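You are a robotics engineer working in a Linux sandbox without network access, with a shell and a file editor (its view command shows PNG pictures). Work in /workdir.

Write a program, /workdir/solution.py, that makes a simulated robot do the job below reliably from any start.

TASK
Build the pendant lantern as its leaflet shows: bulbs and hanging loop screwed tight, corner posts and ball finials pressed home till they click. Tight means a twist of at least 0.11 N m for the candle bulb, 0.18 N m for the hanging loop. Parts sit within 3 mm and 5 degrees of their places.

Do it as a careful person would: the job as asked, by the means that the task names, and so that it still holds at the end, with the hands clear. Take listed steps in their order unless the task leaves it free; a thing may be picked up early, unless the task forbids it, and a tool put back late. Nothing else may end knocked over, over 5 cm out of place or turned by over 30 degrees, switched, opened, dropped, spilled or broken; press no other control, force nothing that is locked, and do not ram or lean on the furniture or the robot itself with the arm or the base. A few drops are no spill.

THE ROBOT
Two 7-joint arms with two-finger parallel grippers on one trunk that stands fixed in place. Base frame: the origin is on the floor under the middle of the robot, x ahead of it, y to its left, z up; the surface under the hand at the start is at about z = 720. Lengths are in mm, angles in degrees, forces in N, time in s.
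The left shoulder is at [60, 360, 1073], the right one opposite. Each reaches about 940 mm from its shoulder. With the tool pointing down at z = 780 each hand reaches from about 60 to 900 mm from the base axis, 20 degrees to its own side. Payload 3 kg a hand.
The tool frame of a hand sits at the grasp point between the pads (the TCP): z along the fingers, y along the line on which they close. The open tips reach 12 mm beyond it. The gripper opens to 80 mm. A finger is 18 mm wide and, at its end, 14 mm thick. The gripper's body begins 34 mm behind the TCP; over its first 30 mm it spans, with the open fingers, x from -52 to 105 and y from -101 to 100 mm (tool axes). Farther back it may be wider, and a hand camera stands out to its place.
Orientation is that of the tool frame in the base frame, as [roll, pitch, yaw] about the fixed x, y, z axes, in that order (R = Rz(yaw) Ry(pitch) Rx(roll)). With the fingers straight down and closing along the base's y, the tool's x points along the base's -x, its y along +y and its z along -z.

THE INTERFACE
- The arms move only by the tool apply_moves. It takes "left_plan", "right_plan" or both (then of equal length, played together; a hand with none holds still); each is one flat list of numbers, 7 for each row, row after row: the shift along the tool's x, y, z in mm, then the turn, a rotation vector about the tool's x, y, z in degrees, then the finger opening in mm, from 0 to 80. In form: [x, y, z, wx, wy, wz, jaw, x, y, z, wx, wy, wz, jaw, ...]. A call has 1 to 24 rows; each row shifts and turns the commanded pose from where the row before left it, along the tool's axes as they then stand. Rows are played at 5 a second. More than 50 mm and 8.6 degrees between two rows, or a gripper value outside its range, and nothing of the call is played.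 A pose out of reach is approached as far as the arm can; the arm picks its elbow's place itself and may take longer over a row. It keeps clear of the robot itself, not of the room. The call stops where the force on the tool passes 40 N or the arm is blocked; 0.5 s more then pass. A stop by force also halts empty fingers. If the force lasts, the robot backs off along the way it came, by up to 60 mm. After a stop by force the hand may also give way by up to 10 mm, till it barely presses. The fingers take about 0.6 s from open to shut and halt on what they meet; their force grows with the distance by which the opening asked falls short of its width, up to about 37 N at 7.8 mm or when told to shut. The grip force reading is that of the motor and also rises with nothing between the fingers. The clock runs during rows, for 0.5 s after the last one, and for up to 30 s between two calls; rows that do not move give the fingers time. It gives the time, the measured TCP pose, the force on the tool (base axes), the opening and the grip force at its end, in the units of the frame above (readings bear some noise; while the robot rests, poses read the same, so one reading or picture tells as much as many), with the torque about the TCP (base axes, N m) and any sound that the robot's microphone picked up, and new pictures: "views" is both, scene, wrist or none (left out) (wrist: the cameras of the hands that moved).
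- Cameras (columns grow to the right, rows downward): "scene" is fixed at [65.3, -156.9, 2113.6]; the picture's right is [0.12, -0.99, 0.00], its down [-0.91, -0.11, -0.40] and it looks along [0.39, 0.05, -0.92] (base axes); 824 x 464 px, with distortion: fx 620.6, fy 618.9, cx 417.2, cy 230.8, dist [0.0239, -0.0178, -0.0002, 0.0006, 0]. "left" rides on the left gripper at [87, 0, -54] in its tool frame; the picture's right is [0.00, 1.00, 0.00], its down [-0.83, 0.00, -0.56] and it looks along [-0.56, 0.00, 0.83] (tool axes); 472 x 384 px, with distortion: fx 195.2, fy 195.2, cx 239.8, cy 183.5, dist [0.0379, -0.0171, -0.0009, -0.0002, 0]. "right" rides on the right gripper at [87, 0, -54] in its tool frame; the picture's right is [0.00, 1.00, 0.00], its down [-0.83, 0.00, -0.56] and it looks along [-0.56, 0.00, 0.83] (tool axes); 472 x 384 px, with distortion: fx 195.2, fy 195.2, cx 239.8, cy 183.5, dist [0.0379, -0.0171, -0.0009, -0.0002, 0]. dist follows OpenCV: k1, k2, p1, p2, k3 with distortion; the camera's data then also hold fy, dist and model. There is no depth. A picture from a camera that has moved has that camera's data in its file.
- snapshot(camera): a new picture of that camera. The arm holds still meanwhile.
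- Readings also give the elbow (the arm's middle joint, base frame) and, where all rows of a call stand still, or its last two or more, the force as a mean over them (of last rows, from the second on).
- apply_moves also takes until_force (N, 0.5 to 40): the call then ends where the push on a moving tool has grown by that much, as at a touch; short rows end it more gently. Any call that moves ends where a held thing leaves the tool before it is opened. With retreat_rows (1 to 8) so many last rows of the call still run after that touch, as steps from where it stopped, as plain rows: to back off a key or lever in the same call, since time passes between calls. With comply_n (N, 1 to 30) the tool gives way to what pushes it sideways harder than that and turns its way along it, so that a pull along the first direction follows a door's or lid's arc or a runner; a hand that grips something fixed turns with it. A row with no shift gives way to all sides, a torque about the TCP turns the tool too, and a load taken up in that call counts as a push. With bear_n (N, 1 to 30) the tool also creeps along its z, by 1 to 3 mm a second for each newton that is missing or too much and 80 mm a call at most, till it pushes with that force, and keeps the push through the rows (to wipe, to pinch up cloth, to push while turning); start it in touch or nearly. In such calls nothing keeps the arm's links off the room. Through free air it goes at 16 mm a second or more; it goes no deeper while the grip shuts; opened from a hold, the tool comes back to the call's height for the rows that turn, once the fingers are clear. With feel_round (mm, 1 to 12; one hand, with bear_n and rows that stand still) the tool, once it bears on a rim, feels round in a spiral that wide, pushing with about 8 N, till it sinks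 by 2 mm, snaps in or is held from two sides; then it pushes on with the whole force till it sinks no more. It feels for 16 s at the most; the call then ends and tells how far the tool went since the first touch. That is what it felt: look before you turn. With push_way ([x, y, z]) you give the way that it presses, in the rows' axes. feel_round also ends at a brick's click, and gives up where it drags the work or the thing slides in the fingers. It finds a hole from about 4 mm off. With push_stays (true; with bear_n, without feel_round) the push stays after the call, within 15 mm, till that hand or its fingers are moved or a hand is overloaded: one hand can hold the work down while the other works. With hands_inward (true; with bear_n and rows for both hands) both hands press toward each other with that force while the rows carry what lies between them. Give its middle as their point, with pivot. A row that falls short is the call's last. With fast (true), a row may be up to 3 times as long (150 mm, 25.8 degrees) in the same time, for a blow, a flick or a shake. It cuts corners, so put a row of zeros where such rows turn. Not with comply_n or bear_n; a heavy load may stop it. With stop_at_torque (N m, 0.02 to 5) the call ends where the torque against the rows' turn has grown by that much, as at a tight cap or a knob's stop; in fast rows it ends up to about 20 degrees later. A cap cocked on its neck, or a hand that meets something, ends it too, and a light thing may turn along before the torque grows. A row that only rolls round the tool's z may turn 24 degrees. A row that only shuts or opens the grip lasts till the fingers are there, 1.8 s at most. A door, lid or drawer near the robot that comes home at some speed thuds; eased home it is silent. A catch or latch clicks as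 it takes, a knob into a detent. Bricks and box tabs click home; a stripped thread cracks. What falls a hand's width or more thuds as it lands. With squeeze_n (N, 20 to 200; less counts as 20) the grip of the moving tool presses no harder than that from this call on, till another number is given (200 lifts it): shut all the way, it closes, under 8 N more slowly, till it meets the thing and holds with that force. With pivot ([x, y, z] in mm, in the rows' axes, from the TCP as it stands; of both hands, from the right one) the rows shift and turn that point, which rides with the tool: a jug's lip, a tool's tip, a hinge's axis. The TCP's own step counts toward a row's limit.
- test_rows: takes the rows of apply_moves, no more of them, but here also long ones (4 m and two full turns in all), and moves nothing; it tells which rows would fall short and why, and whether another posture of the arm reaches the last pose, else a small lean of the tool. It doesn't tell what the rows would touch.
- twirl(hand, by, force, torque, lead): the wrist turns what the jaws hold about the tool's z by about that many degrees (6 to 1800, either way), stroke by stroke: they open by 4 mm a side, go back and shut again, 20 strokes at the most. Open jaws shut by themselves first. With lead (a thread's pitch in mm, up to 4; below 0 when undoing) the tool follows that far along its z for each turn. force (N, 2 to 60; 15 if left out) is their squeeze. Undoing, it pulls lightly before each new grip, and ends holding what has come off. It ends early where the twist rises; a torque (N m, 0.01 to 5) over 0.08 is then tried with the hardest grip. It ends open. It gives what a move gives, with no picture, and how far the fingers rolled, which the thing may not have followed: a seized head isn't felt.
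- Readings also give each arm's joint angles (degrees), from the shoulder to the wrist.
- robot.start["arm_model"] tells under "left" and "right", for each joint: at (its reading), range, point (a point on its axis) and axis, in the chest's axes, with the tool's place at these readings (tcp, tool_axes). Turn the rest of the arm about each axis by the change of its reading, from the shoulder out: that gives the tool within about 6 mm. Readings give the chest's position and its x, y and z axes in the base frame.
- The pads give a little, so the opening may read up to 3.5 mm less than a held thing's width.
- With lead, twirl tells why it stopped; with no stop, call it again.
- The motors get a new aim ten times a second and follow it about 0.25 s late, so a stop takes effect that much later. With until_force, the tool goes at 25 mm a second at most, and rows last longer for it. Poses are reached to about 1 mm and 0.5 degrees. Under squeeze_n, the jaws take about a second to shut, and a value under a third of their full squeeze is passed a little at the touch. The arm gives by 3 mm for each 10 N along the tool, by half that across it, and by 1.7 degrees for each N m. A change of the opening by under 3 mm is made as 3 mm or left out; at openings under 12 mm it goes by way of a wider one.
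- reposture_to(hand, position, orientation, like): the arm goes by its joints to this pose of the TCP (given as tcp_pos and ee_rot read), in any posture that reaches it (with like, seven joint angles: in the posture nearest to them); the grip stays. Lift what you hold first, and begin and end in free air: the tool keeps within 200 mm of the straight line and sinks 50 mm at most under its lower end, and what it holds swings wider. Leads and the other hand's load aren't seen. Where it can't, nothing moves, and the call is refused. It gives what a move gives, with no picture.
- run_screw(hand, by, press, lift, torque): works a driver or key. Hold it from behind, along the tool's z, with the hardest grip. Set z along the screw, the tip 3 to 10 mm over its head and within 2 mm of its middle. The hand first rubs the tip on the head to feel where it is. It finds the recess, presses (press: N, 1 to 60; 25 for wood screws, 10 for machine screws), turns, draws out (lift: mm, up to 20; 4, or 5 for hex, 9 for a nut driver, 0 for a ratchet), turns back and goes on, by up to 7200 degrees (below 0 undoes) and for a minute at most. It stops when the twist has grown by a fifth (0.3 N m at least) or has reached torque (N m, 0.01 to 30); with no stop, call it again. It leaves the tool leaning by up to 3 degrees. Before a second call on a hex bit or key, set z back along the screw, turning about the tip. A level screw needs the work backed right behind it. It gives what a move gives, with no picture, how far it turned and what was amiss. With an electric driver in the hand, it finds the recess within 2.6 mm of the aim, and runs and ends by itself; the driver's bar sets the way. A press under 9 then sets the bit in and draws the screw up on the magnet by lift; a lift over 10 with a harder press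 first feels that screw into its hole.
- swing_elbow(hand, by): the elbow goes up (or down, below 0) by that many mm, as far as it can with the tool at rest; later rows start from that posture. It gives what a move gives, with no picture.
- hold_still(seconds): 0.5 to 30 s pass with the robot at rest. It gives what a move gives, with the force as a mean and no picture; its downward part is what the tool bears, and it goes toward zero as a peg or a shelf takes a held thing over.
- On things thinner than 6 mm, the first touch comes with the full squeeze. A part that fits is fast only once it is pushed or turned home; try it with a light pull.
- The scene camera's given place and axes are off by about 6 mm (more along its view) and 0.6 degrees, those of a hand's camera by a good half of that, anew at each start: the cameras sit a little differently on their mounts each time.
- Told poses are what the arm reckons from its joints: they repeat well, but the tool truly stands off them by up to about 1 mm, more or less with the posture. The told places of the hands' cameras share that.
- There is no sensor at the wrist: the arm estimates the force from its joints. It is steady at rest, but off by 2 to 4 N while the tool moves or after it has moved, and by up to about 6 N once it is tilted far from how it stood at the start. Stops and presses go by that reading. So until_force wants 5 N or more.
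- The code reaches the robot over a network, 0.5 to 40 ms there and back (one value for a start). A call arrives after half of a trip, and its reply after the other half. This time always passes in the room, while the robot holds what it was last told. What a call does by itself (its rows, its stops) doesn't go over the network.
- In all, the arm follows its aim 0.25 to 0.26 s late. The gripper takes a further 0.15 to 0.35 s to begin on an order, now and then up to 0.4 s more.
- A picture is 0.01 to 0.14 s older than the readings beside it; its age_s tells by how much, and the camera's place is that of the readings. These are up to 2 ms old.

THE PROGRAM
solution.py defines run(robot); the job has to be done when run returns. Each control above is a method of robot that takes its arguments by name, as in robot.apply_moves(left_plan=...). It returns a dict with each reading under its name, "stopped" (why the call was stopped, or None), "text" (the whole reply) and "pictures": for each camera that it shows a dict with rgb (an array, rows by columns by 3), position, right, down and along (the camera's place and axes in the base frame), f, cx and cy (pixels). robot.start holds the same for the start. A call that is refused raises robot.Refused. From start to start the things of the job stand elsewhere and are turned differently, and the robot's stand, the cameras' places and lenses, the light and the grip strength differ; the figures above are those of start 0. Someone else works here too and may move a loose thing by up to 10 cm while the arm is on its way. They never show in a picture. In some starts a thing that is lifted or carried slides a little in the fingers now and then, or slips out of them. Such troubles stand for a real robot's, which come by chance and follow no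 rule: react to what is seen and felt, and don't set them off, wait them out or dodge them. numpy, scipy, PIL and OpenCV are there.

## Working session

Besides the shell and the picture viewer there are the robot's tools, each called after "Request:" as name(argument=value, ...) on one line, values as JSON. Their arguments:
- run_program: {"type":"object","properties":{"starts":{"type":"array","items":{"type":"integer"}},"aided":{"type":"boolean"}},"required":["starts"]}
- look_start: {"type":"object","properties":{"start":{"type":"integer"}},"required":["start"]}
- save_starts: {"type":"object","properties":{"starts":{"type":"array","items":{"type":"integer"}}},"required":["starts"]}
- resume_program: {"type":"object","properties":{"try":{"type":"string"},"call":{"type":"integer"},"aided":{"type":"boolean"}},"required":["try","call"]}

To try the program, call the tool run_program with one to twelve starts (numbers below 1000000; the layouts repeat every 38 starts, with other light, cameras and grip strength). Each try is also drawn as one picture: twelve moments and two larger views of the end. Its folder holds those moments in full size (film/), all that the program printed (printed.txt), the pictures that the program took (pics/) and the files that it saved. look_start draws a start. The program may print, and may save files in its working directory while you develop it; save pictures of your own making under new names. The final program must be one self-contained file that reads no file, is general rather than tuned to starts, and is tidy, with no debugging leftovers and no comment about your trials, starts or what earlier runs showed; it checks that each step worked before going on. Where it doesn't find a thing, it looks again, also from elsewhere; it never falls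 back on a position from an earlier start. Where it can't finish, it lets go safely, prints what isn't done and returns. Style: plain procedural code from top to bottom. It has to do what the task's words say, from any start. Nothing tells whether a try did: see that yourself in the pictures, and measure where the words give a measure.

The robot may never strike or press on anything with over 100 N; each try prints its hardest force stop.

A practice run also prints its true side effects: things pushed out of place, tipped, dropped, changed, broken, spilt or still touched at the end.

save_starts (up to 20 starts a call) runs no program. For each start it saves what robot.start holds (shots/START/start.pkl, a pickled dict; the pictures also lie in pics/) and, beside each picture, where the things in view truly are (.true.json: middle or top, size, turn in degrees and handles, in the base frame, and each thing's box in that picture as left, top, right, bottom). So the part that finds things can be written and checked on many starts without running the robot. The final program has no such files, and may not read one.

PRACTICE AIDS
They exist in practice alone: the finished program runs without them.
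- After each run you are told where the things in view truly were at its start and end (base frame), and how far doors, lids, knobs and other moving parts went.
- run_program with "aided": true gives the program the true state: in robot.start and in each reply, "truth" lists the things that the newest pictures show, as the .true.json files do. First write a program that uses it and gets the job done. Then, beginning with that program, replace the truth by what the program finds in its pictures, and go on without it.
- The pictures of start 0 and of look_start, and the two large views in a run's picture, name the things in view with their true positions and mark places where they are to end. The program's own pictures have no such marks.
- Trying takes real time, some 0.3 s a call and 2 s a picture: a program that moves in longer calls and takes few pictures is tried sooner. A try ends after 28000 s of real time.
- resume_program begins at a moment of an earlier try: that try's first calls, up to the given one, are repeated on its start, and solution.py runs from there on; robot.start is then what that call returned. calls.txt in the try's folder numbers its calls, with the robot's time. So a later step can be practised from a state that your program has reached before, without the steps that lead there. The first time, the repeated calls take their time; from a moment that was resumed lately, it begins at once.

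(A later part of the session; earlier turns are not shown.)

```bash
cd /workdir && cat src/s9_job.py | head -520
```

```text
# ---------------------------------------------------------------- handling

THREADS = {"bulb": dict(lead=2.5, twist=0.22, sweep=180), "loop": dict(lead=1.5, twist=0.3, sweep=270)}
TWIRL_JAW = 48.0
CLICKING = ("post", "finial")
TOUCH, PRESS = 7.0, 28.0
PECKS = np.vstack([np.zeros((1, 3)), 1.4 * compass(6)[[0, 3, 1, 4, 2, 5]], 2.8 * compass(12)[[0, 6, 1, 7, 11, 5, 2, 8, 10, 4, 3, 9]]])


def lower(hand, tool, speed, force=TOUCH):
    """Go to a pose or till the hand meets something. Gives how far above the pose it ends."""
    play(hand, line(ARMS[hand]["aim"], tool, speed), until_force=force)
    return tool_pose(hand)[2, 3] - tool[2, 3]


def rise(hand, by):
    move(hand, shift(z=by) @ ARMS[hand]["aim"], 8.0)


def opening(thing, tool):
    """An opening that passes the thing easily and still leaves room round the fingers."""
    least, points = span(thing["kind"], inverse(tool) @ thing["pose"]), obstacles(besides(thing))
    return least + next((more for more in (16, 11, 8) if hand_room(tool, least + more, points) > 3), 6)


def look_again(thing, view):
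    """Bring a thing and its neighbours up to date from a close picture."""
    for other in [thing] + [one for one in besides(thing, the("base")) if one["seat"] is None]:
        kind, others, points = other["kind"], posed(besides(other)), carry(other["pose"], CORES[other["kind"]])
        seen = in_sight(view, points, others)
        if seen.mean() > 0.6 and sample(view["colours"], project(view, points[seen]))[:, GREEN].mean() > 0.6:
            raise Setback(f"a {kind} is no longer where it was")
        if other is thing:
            pose, agree = fit_either_way(kind, other["pose"], [view], others, 4)
            if agree < 0.45:
                raise Setback(f"the {kind} does not look as it did")
            other["pose"] = pose


def close_on(hand, thing, tool):
    """Come down over a thing and grip it."""
    if lower(hand, tool, 5.0, 10.0) > 4:
        raise Setback(f"the hand met something on its way to the {thing['kind']}")
    wide = span(thing["kind"], inverse(tool) @ thing["pose"])
    if not 0.45 * wide < set_jaws(hand, 0) < wide + 4:
        raise Setback(f"the fingers did not close on the {thing['kind']}")


def loosened(hand):
    """Whether the opening tells that the held thing has slid since its grip was last measured."""
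    return bool(abs(reading(hand, "grip_width") - ARMS[hand]["load"]["width"]) > 0.5)


def seen_grip(hand, view, off):
    """How the held thing sits in the fingers, and whether it has slid by more than so many mm."""
    thing, tool, others = ARMS[hand]["load"], view["tool"], posed(besides())
    axes = turn(z=heading(tool[:3, 1]) - 90)[:3, :3]

    def fitted(drop, aside, down):
        return fit(SHAPES[thing["kind"]], shift(z=-drop) @ tool @ thing["grip"], [view],
                   [aside, 0.2, down, 0.3, 1.5 * down, 0.3 * down], others, 2 + 2.5 * down, axes)

    near, near_agree = fitted(0, off, off)
    drops = (0, 8, 16, 24, 32) if loosened(hand) else (0,)
    far, far_agree = likeliest(thing["kind"], [fitted(drop, 1.5, 4) for drop in drops], [view], others)
    slid = far_agree > (0.5 if loosened(hand) else max(near_agree + 0.1, 0.5)) and apart(near, far) > 2
    return inverse(tool) @ (far if slid else near) if slid or near_agree > 0.5 else thing["grip"], slid


def check_load(hand, hover, view):
    """Measure the grip near a pose, where the held thing stands out best from what is behind it."""
    load, others, points = ARMS[hand]["load"], posed(besides()), obstacles(besides())
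    hover = shift(z=30 * loosened(hand)) @ hover
    tools = [hover] + [shift(*out * (way + 0.25 * UP)) @ hover for out in (40, 80) for way in compass(8)]
    costs = strain(hand, tools, [view["jaw"]] * len(tools), 0, points)
    tools = [hover] + [tool for tool, cost in zip(tools, costs)
                       if cost < 8 and load_room(load, tool, points) > 10 and within_table(tool[:3, 3]) > 100]

    def worth(tool):
        edges = edge_points({**view, "tool": tool}, SHAPES[load["kind"]], tool @ load["grip"], others)
        return len(edges) * (1 - apart(tool, hover) / 2000)

    travel(hand, max(tools, key=worth))
    load.update(grip=seen_grip(hand, look(hand), 0.8)[0], width=reading(hand, "grip_width"))


def take(thing, hand, grip):
    """Pick a thing up. Gives False where a close look shows that it wants another plan."""
    planned = tool_for(thing["kind"], thing["pose"], grip)
    ARMS[hand]["jaw"] = opening(thing, planned)
    travel(hand, shift(z=LIFT) @ planned, planned)
    look_again(thing, look(hand))
    tool = tool_for(thing["kind"], thing["pose"], grip)
    if apart(tool, planned) > 8 or np.linalg.norm(turn_between(tool, planned)) > 12 or \
            hand_room(tool, opening(thing, tool), obstacles(besides(thing))) <= 0:
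        return False
    set_jaws(hand, opening(thing, tool))
    move(hand, shift(z=LIFT - 8) @ tool)
    close_on(hand, thing, tool)
    thing["grip"] = shift(*carry(inverse(tool_pose(hand)), tool[:3, 3]) * (1, 0, 1)) @ inverse(tool) @ thing["pose"]
    ARMS[hand]["load"], thing["width"] = thing, reading(hand, "grip_width")
    rise(hand, LIFT)
    LINK["clicked"] = False
    if loosened(hand):
        raise Setback(f"the {thing['kind']} slid in the fingers")
    return True


def let_go(hand, pose):
    """Open the fingers round the held thing, which stands at this pose, and rise clear of it."""
    thing, arm = ARMS[hand]["load"], ARMS[hand]
    thing["pose"] = pose
    set_jaws(hand, opening(thing, arm["aim"]))
    arm["load"] = None
    rise(hand, LIFT)


def peck_in(hand, tool, depth, pecks):
    """From just over a tool pose at a mouth, go so deep into it, trying these offsets. Tells whether it went."""
    arm, weight = ARMS[hand], -reading(hand, "force")[2]
    for peck in pecks @ turn(z=heading(tool[:3, 1]) + 90)[:3, :3].T:
        if lower(hand, shift(*peck + 3 * UP) @ tool, 3.0, 10.0) > 4:
            return LINK["clicked"]
        if lower(hand, shift(*peck - min(depth, 7) * UP) @ tool, 1.5) < 3.5:
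            if depth < 8 or lower(hand, shift(*peck - depth * UP) @ tool, 4.0) < max(depth - 25, 4):
                return True
        if LINK["clicked"]:
            return True
        deepest = arm["aim"]
        rise(hand, tool[2, 3] + 5 - deepest[2, 3])
        if -reading(hand, "force")[2] > weight + 9:  # the part holds fast, and what took it comes up with it
            move(hand, deepest, 3.0)
            return True
    return False


def set_down(hand, end, leeway=15.0):
    """Put the held thing down at a resting pose, or where it touches no more than leeway above that."""
    thing = ARMS[hand]["load"]
    slot = thing["kind"] == "post" and not lies(end) and end[2, 3] > TABLE_Z + 4
    if slot or loosened(hand):
        check_load(hand, shift(z=LIFT) @ end @ inverse(thing["grip"]), look(hand))
    tool = end @ inverse(thing["grip"])
    travel(hand, shift(z=LIFT) @ tool, tool)
    if slot:
        down = peck_in(hand, shift(z=RACK_TOP - RACK_FLOOR) @ tool, RACK_TOP - RACK_FLOOR, PECKS)
    else:
        down = lower(hand, tool_for(thing["kind"], end, thing["grip"]), 4.0) < leeway
    if not down:
        raise Setback(f"something is in the way of setting the {thing['kind']} down")
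    let_go(hand, end)


def sight_lantern(view):
    """The shift and turn that take the lantern from where it is thought to be to where this picture shows it."""
    host = next((roof for roof in every("roof") if roof["seat"] is not None), the("base"))
    form, load = SHAPES[host["kind"]], ARMS[view["hand"]]["load"]
    others = posed(besides(host)) + ([(SHAPES[load["kind"]], view["tool"] @ load["grip"])] if load else [])
    pose, agree = fit(form, host["pose"], [view], [2, 2, 0.7, 0.2, 0.2, 1], others)
    note('   SIGHT', host["kind"], len(edge_points(view, form, host["pose"], others)), '%.2f' % agree)
    if agree < 0.3 and len(edge_points(view, form, host["pose"], others)) > 80:
        raise Setback("the lantern is no longer where it was")
    return pose @ inverse(host["pose"]) if agree > 0.4 else np.eye(4)


def insert(hand, end):
    """Bring the held part over its place and lower it there. Gives its pose."""
    thing, view = ARMS[hand]["load"], look(hand)
    kind, depth = thing["kind"], STEPS[thing["kind"]]["mouth"] - STEPS[thing["kind"]]["low"]
    for attempt, pecks in enumerate((PECKS[:7], PECKS[:7], PECKS)):
        check_load(hand, shift(z=depth + 15) @ end @ inverse(thing["grip"]), view)
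        tool = end @ inverse(thing["grip"])
        travel(hand, shift(z=depth + 15) @ tool, tool)
        for gap in (7, 4):
            view = look(hand)
            mouth = sight_lantern(view) @ shift(z=depth) @ end
            mouth = shift(*mouth[:3, 3]) @ turn(z=heading(mouth[:3, 0]))
            tool = mouth @ inverse(thing["grip"])
            lower(hand, shift(z=gap) @ tool, 3.0)
        doubtful = attempt == 0 and (loosened(hand) or seen_grip(hand, view, 0.3)[1])
        if not doubtful and peck_in(hand, tool, depth, pecks):
            return shift(z=-depth) @ mouth
        rise(hand, max(tool[2, 3] + 15 - ARMS[hand]["aim"][2, 3], 10))
    raise Setback(f"the {kind} does not go onto its place")


def widest_sweep(thing, spot, wanted):
    """The hand and the range of yaws that best give so long a free turn over an upright part."""
    points, found = obstacles(besides(thing)), []
    for hand in HANDS:
        yaws = easy_yaw(hand, spot) + np.arange(-150, 151, 10)
        costs = strain(hand, [hand_pose(spot - 7 * UP, yaw) for yaw in yaws], [TWIRL_JAW] * len(yaws), LIFT, points)
        detours = (apart(ARMS[hand]["aim"], thing["pose"]) + np.abs(yaws - hand_angles(hand, ARMS[hand]["aim"])[0])) / 200
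        found += [(min(yaws[j] - yaws[i], wanted) - 4 * costs[i:j + 1].max() - detours[j], hand, yaws[i], yaws[j])
                  for i, j in itertools.combinations(range(len(yaws)), 2)]
    if max(found)[0] == -np.inf:
        raise Setback(f"no hand has room over the {thing['kind']}")
    return max(found)[1:]


def press_home(hand):
    """Push straight down till the part has clicked."""
    for force in (PRESS, PRESS + 6):
        if not LINK["clicked"]:
            lower(hand, shift(z=-34) @ ARMS[hand]["aim"], 1.5, force)


def press_on_top(thing):
    """Press a part home with the tips of the shut fingers. Gives the hand that did it."""
    top, found = carry(thing["pose"], SHAPES[thing["kind"]]["corners"][:, 2].max() * UP), []
    for hand, lean in itertools.product(HANDS, (0, 12, -12, 24, -24)):
        tools = [hand_pose(top, easy_yaw(hand, top) + yaw, lean) @ shift(5 * np.sign(lean), 0, -12) for yaw in range(-150, 151, 15)]
        costs = strain(hand, tools, [TWIRL_JAW] * len(tools), LIFT, obstacles(besides(thing)))
        detours = [(apart(ARMS[hand]["aim"], tool) + np.linalg.norm(turn_between(ARMS[hand]["aim"], tool))) / 800 for tool in tools]
        found += [(cost + detour + abs(lean) / 3, hand, tool) for cost, detour, tool in zip(costs, detours, tools)]
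    cost, hand, tool = min(found, key=lambda way: way[0])
    if cost == np.inf:
        raise Setback(f"no hand has room over the {thing['kind']}")
    travel(hand, shift(z=14) @ tool, tool)
    set_jaws(hand, 0)
    press_home(hand)
    rise(hand, LIFT)
    set_jaws(hand, TWIRL_JAW)
    if not LINK["clicked"]:
        raise Setback(f"the {thing['kind']} does not click")
    return hand


def screw_tight(thing):
    """Turn a part that stands on its thread till it has twice borne the full twist. Gives the hand that did it."""
    kind, thread = thing["kind"], THREADS[thing["kind"]]
    spot = carry(thing["pose"], STEPS[kind]["standing"][0] * UP)
    hand, least, most = widest_sweep(thing, spot, thread["sweep"])
    arm = ARMS[hand]
    arm["jaw"] = TWIRL_JAW
    travel(hand, hand_pose(spot + LIFT * UP, most), hand_pose(spot, most))
    look_again(thing, look(hand))
    spot = carry(thing["pose"], STEPS[kind]["standing"][0] * UP)
    if lower(hand, hand_pose(spot, most), 5.0, 10.0) > 4:
        raise Setback(f"the hand met something on its way to the {kind}")
    held = 0
    for _ in range(int(16 / thread["lead"] * 360 / min(most - least, 120))):
        first = most if kind == "bulb" else most + 5 - (most + 5 - heading(thing["pose"][:3, 0])) % 180
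        play(hand, sweep(hand, arm["aim"], hand_pose(spot, first), 25.0))
        reply = command("twirl", hand=hand, by=float(np.clip(first - least, 20, 178)), force=15, lead=thread["lead"],
                        torque=thread["twist"])
        arm.update(aim=tool_pose(hand), rests=0)
        set_jaws(hand, TWIRL_JAW)
        rolled = first - hand_angles(hand, tool_pose(hand))[0]
        sunk = min(rolled * thread["lead"] / 360, thing["pose"][2, 3] - TABLE_Z - STEPS[kind]["seat"])
        spot, thing["pose"] = spot - sunk * UP, thing["pose"] @ shift(z=-sunk) @ turn(z=-rolled)
        held = held + 1 if "rose to the torque" in (reply["stopped"] or "") else 0
        if held == 2:
            rise(hand, LIFT)
            return hand
    raise Setback(f"the {kind} does not come tight")


def check_seat(hand, thing, place):
    """See that a part sits where it belongs, and count it as built in."""
    views = [look(hand)]
    move_base(sight_lantern(views[0]) @ the("base")["pose"])
    kind, base = thing["kind"], the("base")["pose"]
    seat = shift(*place, STEPS[kind]["seat"]) @ turn(z=heading(thing["pose"][:3, 0]) - heading(base[:3, 0]))
    for eye, yaws in ((hand, ()), (hand, (-60, 60)), (hand, (120, 0, -120)), (other_hand(hand), (-120, -40, 40, 120))):
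        views += close_views(eye, middle_of(kind, base @ seat), yaws)
        pose, agree = fit(SHAPES[kind], base @ seat, views, [1, 1, 3, 0.3, 0.3, 2], posed(besides(thing)))
        note('   SEAT', kind, pose[:3, 3] - (base @ seat)[:3, 3], '%.2f' % agree)
        if agree > 0.45 and (np.abs(pose - base @ seat)[:3, 3] < (3, 3, 4)).all():
            thing.update(pose=base @ seat, seat=seat)
            return
    raise Setback(f"the {kind} does not sit right")


# ---------------------------------------------------------------- the job

FAILED = []  # the hands and tool poses at which a carry of the present step has ended in a setback


def alike(a, b):
    return apart(a, b) < 15 and np.linalg.norm(turn_between(a, b)) < 18


def workable(thing, ways):
    """The easiest of these ways that the arm can follow through, those that have failed before last."""
    def ends(way):
        return thing["pose"] @ inverse(way[2]), way[3] @ inverse(way[2])

    def failures(way):
        return sum(way[1] == hand and alike(tool, pose) for hand, pose in FAILED for tool in ends(way))

    tried = []
    for way in sorted(ways, key=failures):
        (_, hand, grip, end), (pick, put) = way, ends(way)
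        if failures(way) > 1 or len(tried) == 8:
            break
        if any(hand == was and alike(pick, a) and alike(put, b) for was, a, b in tried):
            continue
        tried.append((hand, pick, put))
        lifted, jaw, step = shift(z=LIFT) @ pick, span(thing["kind"], grip), STEPS[thing["kind"]]
        hover = shift(z=step["mouth"] - step["low"] + 15 if on_base(end) else LIFT) @ put
        ARMS[hand]["load"], thing["grip"] = thing, grip
        corners = find_way(hand, postures(hand, [lifted])[0], lifted, hover, put, jaw, thing)
        ARMS[hand]["load"] = None
        if corners:
            return thing, hand, grip, end
    return None


def on_base(pose):
    return np.abs(carry(inverse(the("base")["pose"]), pose[:3, 3])[:2]).max() < 85


def transfer(thing, hand, grip, end):
    """Carry out a plan. Gives False where a close look shows that it wants another."""
    note('PLAN', thing["kind"], hand, desc(thing["pose"]), 'pick', hand_angles(hand, thing["pose"] @ inverse(grip)), 'to', end[:3, 3], hand_angles(hand, end @ inverse(grip)))
    FAILED.append((hand, thing["pose"] @ inverse(grip)))
    taken = take(thing, hand, grip)
    if taken:
        FAILED[-1] = hand, end @ inverse(grip)
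        if on_base(end):
            thing["pose"] = insert(hand, end)
        else:
            set_down(hand, end)
    FAILED.pop()
    return taken


def loose(kind):
    return [thing for thing in every(kind) if thing["seat"] is None]


def way_aside(thing):
    return workable(thing, carries_aside(thing, seat_order(thing["kind"])[-1]))


def way_to_room(thing):
    """A plan to move a part aside that keeps the hands from this one, or None."""
    middle = middle_of(thing["kind"], thing["pose"])
    near = [(np.linalg.norm(middle_of(kind, other["pose"]) - middle), other) for kind in ORDER for other in loose(kind)
            if other is not thing and (kind != "post" or lies(other["pose"]))]
    near = [other for distance, other in sorted(near, key=lambda pair: pair[0]) if distance < 200]
    if effort(thing, obstacles(besides(thing, *near))) >= effort(thing, obstacles(besides(thing))) - 2:
        return None
    near.sort(key=lambda other: effort(thing, obstacles(besides(thing, other))))
    return next(filter(None, map(way_aside, near)), None)


def push_out(thing, choices=pushes_of, force=10.0):
    """Free a thing that can't be gripped by a push of the shut fingers, if there is one. All then has to be looked for anew."""
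    for _, hand, start, end in choices(thing):
        if not any(hand == was and alike(start, pose) for was, pose in FAILED):
            note('PUSH', thing["kind"], hand, desc(thing["pose"]), start[:3, 3], hand_angles(hand, start), end[:3, 3])
            FAILED.append((hand, start))
            ARMS[hand]["jaw"] = 14.0
            travel(hand, shift(z=LIFT) @ start, start)
            set_jaws(hand, 0)
            if lower(hand, start, 4.0) < 4:
                lower(hand, end, 2.0, force)
                lower(hand, start, 4.0, 15.0)
            rise(hand, LIFT)
            raise Setback(f"it took a push to get at a {thing['kind']}")


def next_carry(kind, places):
    """The plan that brings a part of this kind nearer to one of these places, if it can be to the first."""
    def ways_to(thing, place):
        return [] if askew(thing) else carries_to_seat(kind, thing["pose"], place, obstacles(besides(thing)))

    def plans():
        for ways, thing in choices:
            yield workable(thing, ways)
            yield workable(thing, carries_aside(thing, places[0]))
        for _, thing in choices:
            yield from (workable(thing, ways_to(thing, place)) for place in places[1:])
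            yield way_to_room(thing)

    choices = sorted(((ways_to(thing, places[0]), thing) for thing in loose(kind)),
                     key=lambda choice: (not on_base(choice[1]["pose"]), choice[0][0][0] if choice[0] else np.inf))
    plan = next(filter(None, plans()), None)
    if plan is None:
        for _, thing in choices:
            push_out(thing)
            if not on_base(thing["pose"]):
                push_out(thing, pushes_of_lantern, 25.0)
        FAILED.clear()
        raise Setback(f"no {kind} is within reach" if choices else f"no {kind} is to be seen")
    return plan


def bring(kind, places):
    """Get a part of this kind onto one of these places. Gives it and the hand that still holds it."""
    for _ in range(8):
        thing, hand, grip, end = next_carry(kind, places)
        if transfer(thing, hand, grip, end) and on_base(end):
            return thing, hand
    raise Setback(f"no {kind} could be brought to its place")


def stands_on(thing, place):
    """Whether a part stands on this place, pushed home or not."""
    at, step = inverse(the("base")["pose"]) @ thing["pose"], STEPS[thing["kind"]]
    return at[2, 2] > 0.97 and np.allclose(at[:2, 3], place, atol=6) and step["seat"] - 8 < at[2, 3] < step["low"] + 5


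def build_in(kind, places):
    """Build in one part of this kind, at one of these places."""
    thing = next((thing for thing in loose(kind) for place in places if stands_on(thing, place)), None)
    hand = nearest_hand(the("base")["pose"][:3, 3])
    if thing is None:
        thing, hand = bring(kind, places)
        if kind == "post" and ARMS[hand]["aim"][2, 2] < -0.6:
            press_home(hand)
        let_go(hand, thing["pose"])
    if kind in CLICKING and not LINK["clicked"]:
        hand = press_on_top(thing)
    if kind in THREADS:
        checkpoint('screw')
        hand = screw_tight(thing)
    check_seat(hand, thing, min(places, key=lambda place: apart(the("base")["pose"] @ shift(*place), thing["pose"])))
    LINK["clicked"] = False


def clear_ahead(step):
    """Before a step, move parts aside that the hands could hardly get at from then on."""
    for kind in ORDER[ORDER.index(step):]:
        stages = ORDER[ORDER.index(step):ORDER.index(kind) + 1]
        for thing in loose(kind):
            for _ in range(4):
                if any(effort(thing, outlook(thing, stage)) < HARD for stage in reversed(stages)):
                    break
                plan = way_aside(thing) or way_to_room(thing)
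                if plan is None and effort(thing, obstacles(besides(thing))) == np.inf:
                    push_out(thing)
                if plan is None or transfer(*plan) and plan[0] is thing:
                    break


def open_places(kind):
    taken = [thing["seat"][:2, 3] for thing in every(kind) if thing["seat"] is not None]
    return [place for place in seat_order(kind) if not any(np.allclose(place, other) for other in taken)]


def to_do():
    """The kind of each part that is not built in yet, in the leaflet's order."""
    return [kind for kind in ORDER for _ in range(missing(kind) + len(loose(kind)))]


def put_back(hand):
    """Put the held thing back where it came from, or else on a free spot of the table."""
    thing, aim = ARMS[hand]["load"], ARMS[hand]["aim"]
    home = thing["pose"]
    away = (aim @ thing["grip"] - home)[:3, 3]
    if np.linalg.norm(away[:2]) < 8 and lower(hand, shift(z=-away[2]) @ aim, 3.0) < LIFT - 7:
        let_go(hand, home)
        return
    lower(hand, shift(z=30) @ aim, 5.0, 15.0)
    try:
        set_down(hand, home, LIFT)
    except Setback:
        if not holds(hand):
            raise
        lowest = carry(home, SHAPES[thing["kind"]]["corners"])[:, 2].min()
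        lower(hand, shift(z=30) @ ARMS[hand]["aim"], 5.0, 15.0)
        set_down(hand, shift(*free_spots(thing)[0] - (*middle_of(thing["kind"], home)[:2], lowest)) @ home, LIFT)


def free_hand(hand):
    """After a setback, put back what the hand still holds and lift it clear."""
    arm = ARMS[hand]
    if arm["load"] and holds(hand):
        put_back(hand)
    else:
        arm["load"] = None
        set_jaws(hand, arm["jaw"] or reading(hand, "grip_width") + 10)
        if arm["aim"][2, 3] < SURVEY_Z:
            rise(hand, 20)


def look_over():
    """Free both hands and find out where everything is."""
    for hand in HANDS:
        free_hand(hand)
    views = scan()
    if "backdrops" in ROOM:
        take_stock(views)
    else:
        first_survey(views)
    checkpoint('scanned')
    for kind in filter(missing, STEPS):
        search(kind, views)


def build(unsure=True):
    """Work through the leaflet. After a setback, look the table over and try again."""
    setbacks, cleared = 0, None
    while setbacks < 7 and (unsure or to_do()):
        try:
            if unsure:
                look_over()
                checkpoint('surveyed')
                unsure, cleared = False, None
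            kind = to_do()[0]
            if cleared != kind and setbacks < 3:
                clear_ahead(kind)
                cleared = kind
            checkpoint(kind)
            build_in(kind, open_places(kind))
            setbacks = 0
            FAILED.clear()
        except Setback as setback:
            print(f"Setback: {setback}.")
            note('SETBACK', setback, [f.name for f in traceback.extract_tb(setback.__traceback__)])
            setbacks, unsure = setbacks + 1, True


def put_down_here(hand):
    """Lower what the hand holds till it touches, and let go."""
```

```bash
cd /workdir && sed -n 520,545p src/s9_job.py; cat src/s1_basics.py src/s3_parts.py; cat devhook.py
```

```text
    """Lower what the hand holds till it touches, and let go."""
    if ARMS[hand]["load"]:
        lower(hand, shift(z=TABLE_Z + 14 - ARMS[hand]["aim"][2, 3]) @ ARMS[hand]["aim"], 4.0)
        let_go(hand, tool_pose(hand) @ ARMS[hand]["load"]["grip"])


def withdraw():
    """End with both hands empty and clear of the work, and tell what is not done."""
    for hand, action in itertools.product(HANDS, (free_hand, put_down_here, park)):
        try:
            action(hand)
        except Setback as setback:
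            print(f"Setback: {setback}.")
    print(f"Not built in: {', '.join(to_do())}." if to_do() else "The lantern is built.")


def run(robot):
    connect(robot)
    for hand in HANDS:
        play(hand, line(ARMS[hand]["aim"], shift(z=max(SURVEY_Z - ARMS[hand]["aim"][2, 3], 0) + 2) @ ARMS[hand]["aim"], 30.0))
    build()
    withdraw()
"""Build the pendant lantern in the order of its leaflet.

Lengths are in mm, angles in degrees, forces in N. A pose is a 4 x 4 matrix. A part's own
frame has its origin in the middle of its foot and z up along its axis, as it sits when built.
"""
import itertools

import cv2
import numpy as np
from scipy import ndimage
from scipy.spatial import ConvexHull, cKDTree
from scipy.spatial.transform import Rotation

HANDS = ("right", "left")
TABLE_Z = 720.0
UP = np.array([0.0, 0.0, 1.0])


# ---------------------------------------------------------------- poses

def unit(v):
    v = np.asarray(v, float)
    return v / np.maximum(np.linalg.norm(v, axis=-1, keepdims=True), 1e-9)


def shift(x=0.0, y=0.0, z=0.0):
    pose = np.eye(4)
    pose[:3, 3] = x, y, z
    return pose


def turn(x=0.0, y=0.0, z=0.0):
    """The pose that turns by this rotation vector."""
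    pose = np.eye(4)
    pose[:3, :3] = cv2.Rodrigues(np.radians([x, y, z]))[0]
    return pose


def inverse(pose):
    back = np.eye(4)
    back[:3, :3] = pose[:3, :3].T
    back[:3, 3] = -pose[:3, :3].T @ pose[:3, 3]
    return back


def carry(pose, points):
    return np.asarray(points, float) @ pose[:3, :3].T + pose[:3, 3]


def turn_between(a, b):
    """The rotation vector from pose a to pose b, in the axes of a."""
    return Rotation.from_matrix(a[:3, :3].T @ b[:3, :3]).as_rotvec(degrees=True)


def angle(u, v):
    return float(np.degrees(np.arccos(np.clip(unit(u) @ unit(v), -1, 1))))


def heading(v):
    return float(np.degrees(np.arctan2(v[1], v[0])))


def wrap(degrees):
    return (degrees + 180.0) % 360.0 - 180.0


def apart(a, b):
    return float(np.linalg.norm(a[:3, 3] - b[:3, 3]))


# ---------------------------------------------------------------- the kit

STEMS = 37.0 * compass(12)[[3, 7, 11], :2]
CORNERS = 73.0 * np.array([(1, 1), (-1, 1), (-1, -1), (1, -1)])
RACK_SLOTS, RACK_FLOOR, RACK_TOP = (-84.0, -28.0, 28.0, 84.0), 8.0, 36.0
BLOCK_HOLES = (-70.0, 0.0, 70.0)
BULB_GLASS = [(16.5, 7.3), (23, 10.8), (28, 13.7), (38, 16), (47, 16), (63, 12.2), (73, 7.6), (85, 0.6)]
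FINIAL_BALL = [(11, 5.2), (13, 7), (16, 8.4), (19, 8.8), (22, 8.4), (25, 7), (26.5, 5.8), (28, 4)]


def unlined(solid):
    return {**solid, "creases": [], "limbs": []}


def base_shape():
    pieces = [box(BLACK, (-84.6, -84.6, 2), (84.6, 84.6, 8))]
    for low, high in ((-83.4, -72), (72, 83.4)):
        pieces += [box(BLACK, (-73, low, 8), (73, high, 16.4)), box(BLACK, (low, -73, 8), (high, 73, 16.4))]
    for x, y in CORNERS:
        pieces += [box(BLACK, (x - 12, y - 12, 8), (x + 12, y + 12, 30.3), 3.0), square_hole(BLACK, x, y, 30.3, 6.4)]
    for x, y in STEMS:
        pieces += [unlined(lathe(BRASS, [(8, 13), (22, 13)], x, y)), lathe(BRASS, [(22, 8.9), (90, 8.9)], x, y),
                   round_hole(BRASS, x, y, 90, 6.4)]
    return shape(*pieces)


def roof_shape():
    pieces = [lathe(BLACK, [(28, 14), (52, 14)]), lathe(BRASS, [(52, 4), (71, 4)])]
    for low, high in ((-85, -63), (63, 85)):
        pieces += [box(BLACK, (-85, low, 0), (85, high, 10)), box(BLACK, (low, -63, 0), (high, 63, 10))]
    pieces += [round_hole(BLACK, x, y, 10, 3.7) for x, y in CORNERS]
    for way in compass(4):
        rib = [way * out + UP * z for out, z in ((72, 11.7), (57, 17.6), (42, 19), (27, 22), (12, 31.7))]
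        pieces += [rod(BLACK, a, b, 4) for a, b in zip(rib, rib[1:])]
    return shape(*pieces)


def loop_shape():
    ring = compass(18)[:, [0, 2, 1]] * 14.7 + 30.6 * UP
    return shape(lathe(BRASS, [(0, 12.2), (11, 12.2)]), round_hole(BRASS, 0, 0, 0, 4.2, -1),
                 *[rod(BRASS, a, b, 2.9) for a, b in zip(ring, np.roll(ring, 1, axis=0))])


def tube_shape(colour, foot, top, height, bore):
    return shape(lathe(colour, [(0, foot), (height, top)]), round_hole(colour, 0, 0, height, bore),
                 round_hole(colour, 0, 0, 0, bore, -1))


SHAPES = {
    "base": base_shape(),
    "roof": roof_shape(),
    "loop": loop_shape(),
    "finial": shape(lathe(BRASS, [(0, 8.15), (10.4, 8.15)]), lathe(BRASS, FINIAL_BALL), round_hole(BRASS, 0, 0, 0, 3.1, -1)),
    "cup": tube_shape(BRASS, 19.1, 21.1, 12.2, 9.8),
    "sleeve": tube_shape(WHITE, 12, 12, 55, 9.7),
    "collar": tube_shape(BLACK, 15.1, 15.45, 11.6, 4.4),
    "bulb": shape(lathe(WHITE, [(0.5, 5.4), (16.5, 5.4)]), lathe(WHITE, BULB_GLASS)),
    "post": shape(box(BLACK, (-6, -6, 0), (6, 6, 175), 3.0), lathe(BLACK, [(175, 3), (192, 3), (194.5, 1.5)])),
    "rack": shape(box(WOOD, (-110, -32, 0), (110, 32, RACK_TOP))),
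    "block": shape(box(WOOD, (-100, -28, 0), (100, 28, 24.5)), *[round_hole(WOOD, x, 0, 24.5, 7) for x in BLOCK_HOLES]),
}
FINGER = shape(box(BLACK, (-9, 0, -7), (9, 14.5, 12)),
               piece(WHITE, [(side * 10, y, z) for side in (-1, 1)
                             for y, z in ((9, -6), (17, -6), (16, -22), (27, -22), (13, -36), (27, -36))]))
PALM = shape(box(WHITE, (-20, -102, -100), (20, 102, -34)))


def gripper_at(tool, jaw):
    return [(PALM, tool), (FINGER, tool @ shift(y=jaw / 2)), (FINGER, tool @ turn(z=180) @ shift(y=jaw / 2))]


# ---- development logging
import pickle, time, traceback
np.set_printoptions(precision=1, suppress=True, linewidth=250)
LOG = []
NCALL = [0]
TRACE = open('trace.txt', 'w')
def desc(T):
    return '%s tilt %.1f dir %.0f yaw %.1f' % (T[:3, 3], angle(T[:3, 2], UP), heading(T[:3, 2]), heading(T[:3, 0]))
def note(*a):
    print(*a, file=TRACE, flush=True)
_command = command
def command(name, **a):
    h = a.get('hand') or ('left' if 'left_plan' in a else 'right')
    NCALL[0] += 1
    try:
        r = _command(name, **a)
    except Setback as e:
        note('#%d REFUSED' % NCALL[0], e); raise
    opts = {k: v for k, v in a.items() if not k.endswith('_plan') and k not in ('hand', 'position', 'orientation', 'like')}
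    extra = {k: v for k, v in r.items() if not k.startswith(('left_', 'right_', 'chest', 'left joints', 'right joints')) and k not in ('text', 'time', 'truth', 'pictures', 'stopped') and not k.startswith('stopped')}
    note('#%d t%.0f %s %s' % (NCALL[0], r['time'], h[0], name if name != 'apply_moves' else len(a[h + '_plan']) // 7), opts or '', reading(h, 'tcp_pos'), hand_angles(h, tool_pose(h)), 'F', reading(h, 'force'), 'w', r[h + '_grip_width'], r[h + '_finger_force'], 'q', reading(h, 'joint angles').round().astype(int), r['stopped'] or '', extra or '')
    return r
def look(hand):
    settle(hand)
    NCALL[0] += 1
    r = LINK["robot"].snapshot(camera=hand)
    picture = r["pictures"][hand]
    rec = dict(picture, hand=hand, tag=NCALL[0], read={k: v for k, v in LINK['readings'].items() if k not in ('pictures', 'text', 'truth')}, eyes=dict(EYES), tints=dict(TINTS), things=[dict(t) for t in THINGS], truth=r.get('truth'), load={h: next((i for i, t in enumerate(THINGS) if t is ARMS[h]['load']), None) for h in HANDS}, who=[f.name for f in traceback.extract_stack()[-4:-1]])
    with open('pics.pkl', 'ab') as f: pickle.dump(rec, f)
    note('#%d look %d' % (NCALL[0], len(LOG)), rec['who']); LOG.append(r.get('truth'))
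    t = ARMS[hand]['load']
    if t is not None:
        P = tool_pose(hand) @ t['grip']; m = middle_of(t['kind'], P); tr = true_near(TN.get(t['kind'], t['kind']), m)
        if tr: note('   held', t['kind'], 'true-belief in tool', (tr[0] - m) @ tool_pose(hand)[:3, :3], 'tilt %.1f/%.1f' % (angle(P[:3, 2], UP), tr[1]))
    return make_view(picture, hand, tool_pose(hand), float(reading(hand, "grip_width")))
def true_near(name, p):
    ts = [t for t in (LOG[-1] or []) if name in t['name']]
    if ts:
        t = min(ts, key=lambda t: np.linalg.norm(np.array(t['centre']) - p)); return t['centre'], t['tilt'], t['yaw']
def checkpoint(name=''):
    pickle.dump(dict(THINGS=THINGS, TINTS=TINTS, EYES=EYES, ARMS=ARMS, ROOM={k: v for k, v in ROOM.items() if k != 'backdrops' or name in ('scanned', 'surveyed')}, FAILED=FAILED, n=NCALL[0], read={k: v for k, v in LINK['readings'].items() if k not in ('pictures', 'text', 'truth')}), open('state_%d.pkl' % NCALL[0], 'wb'))
    note('CHECKPOINT', NCALL[0], name)
def restore(robot):
    import base64, zlib
    s = pickle.loads(zlib.decompress(base64.b64decode(STATE)))
    THINGS[:] = s['THINGS']; EYES.update(s['EYES']); TINTS.update(s['TINTS']); ARMS.update(s['ARMS']); ROOM.update(s['ROOM']); NCALL[0] = s['n']
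    LINK.update(robot=robot, readings=robot.start)
    if 'right_tcp_pos' not in robot.start:
        LINK['readings'] = robot.hold_still(seconds=0.5); NCALL[0] += 1

TN = {'base': 'lantern base', 'roof': 'lantern roof'}
_fit = fit
def fit(form, pose, views, *a, **k):
    p, ag = _fit(form, pose, views, *a, **k)
    who = [f.name for f in traceback.extract_stack()[-7:-1]]
    if 'locate' not in who and 'identify' not in who:
        kind = next((n for n, f in SHAPES.items() if f is form), '?')
        m = carry(p, form['middle']); t = true_near(TN.get(kind, kind), m)
        tr = 'ERR %s tilt %.1f/%.1f' % (m - t[0], angle(p[:3, 2], UP), t[1]) if t and np.linalg.norm(m - t[0]) < 30 else ''
        note('   fit', kind, [w for w in who if w not in ('<genexpr>', 'fit_resting', 'fit_either_way')][-1], 'moved', m - carry(pose, form['middle']), turn_between(pose, p), 'agree %.2f' % ag, tr)
    return p, ag

_run = run
def run(robot):
    if "STATE" in globals():
        restore(robot); build(globals().get('UNSURE', False)); withdraw()
    else:
        _run(robot)
_peck_in = peck_in
def peck_in(hand, tool, depth, pecks):
    n = NCALL[0]; ok = _peck_in(hand, tool, depth, pecks)
    note('   PECKS', ARMS[hand]['load']['kind'], (NCALL[0] - n + 1) // 3, ok); return ok
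_identify = identify
def identify(kind, cloud, views):
    n = len(THINGS); _identify(kind, cloud, views)
    note('IDENTIFY', kind, cloud.mean(0), len(cloud), len(views), desc(THINGS[-1]['pose']) if len(THINGS) > n else None, true_near(TN.get(kind, kind), cloud.mean(0)))
```

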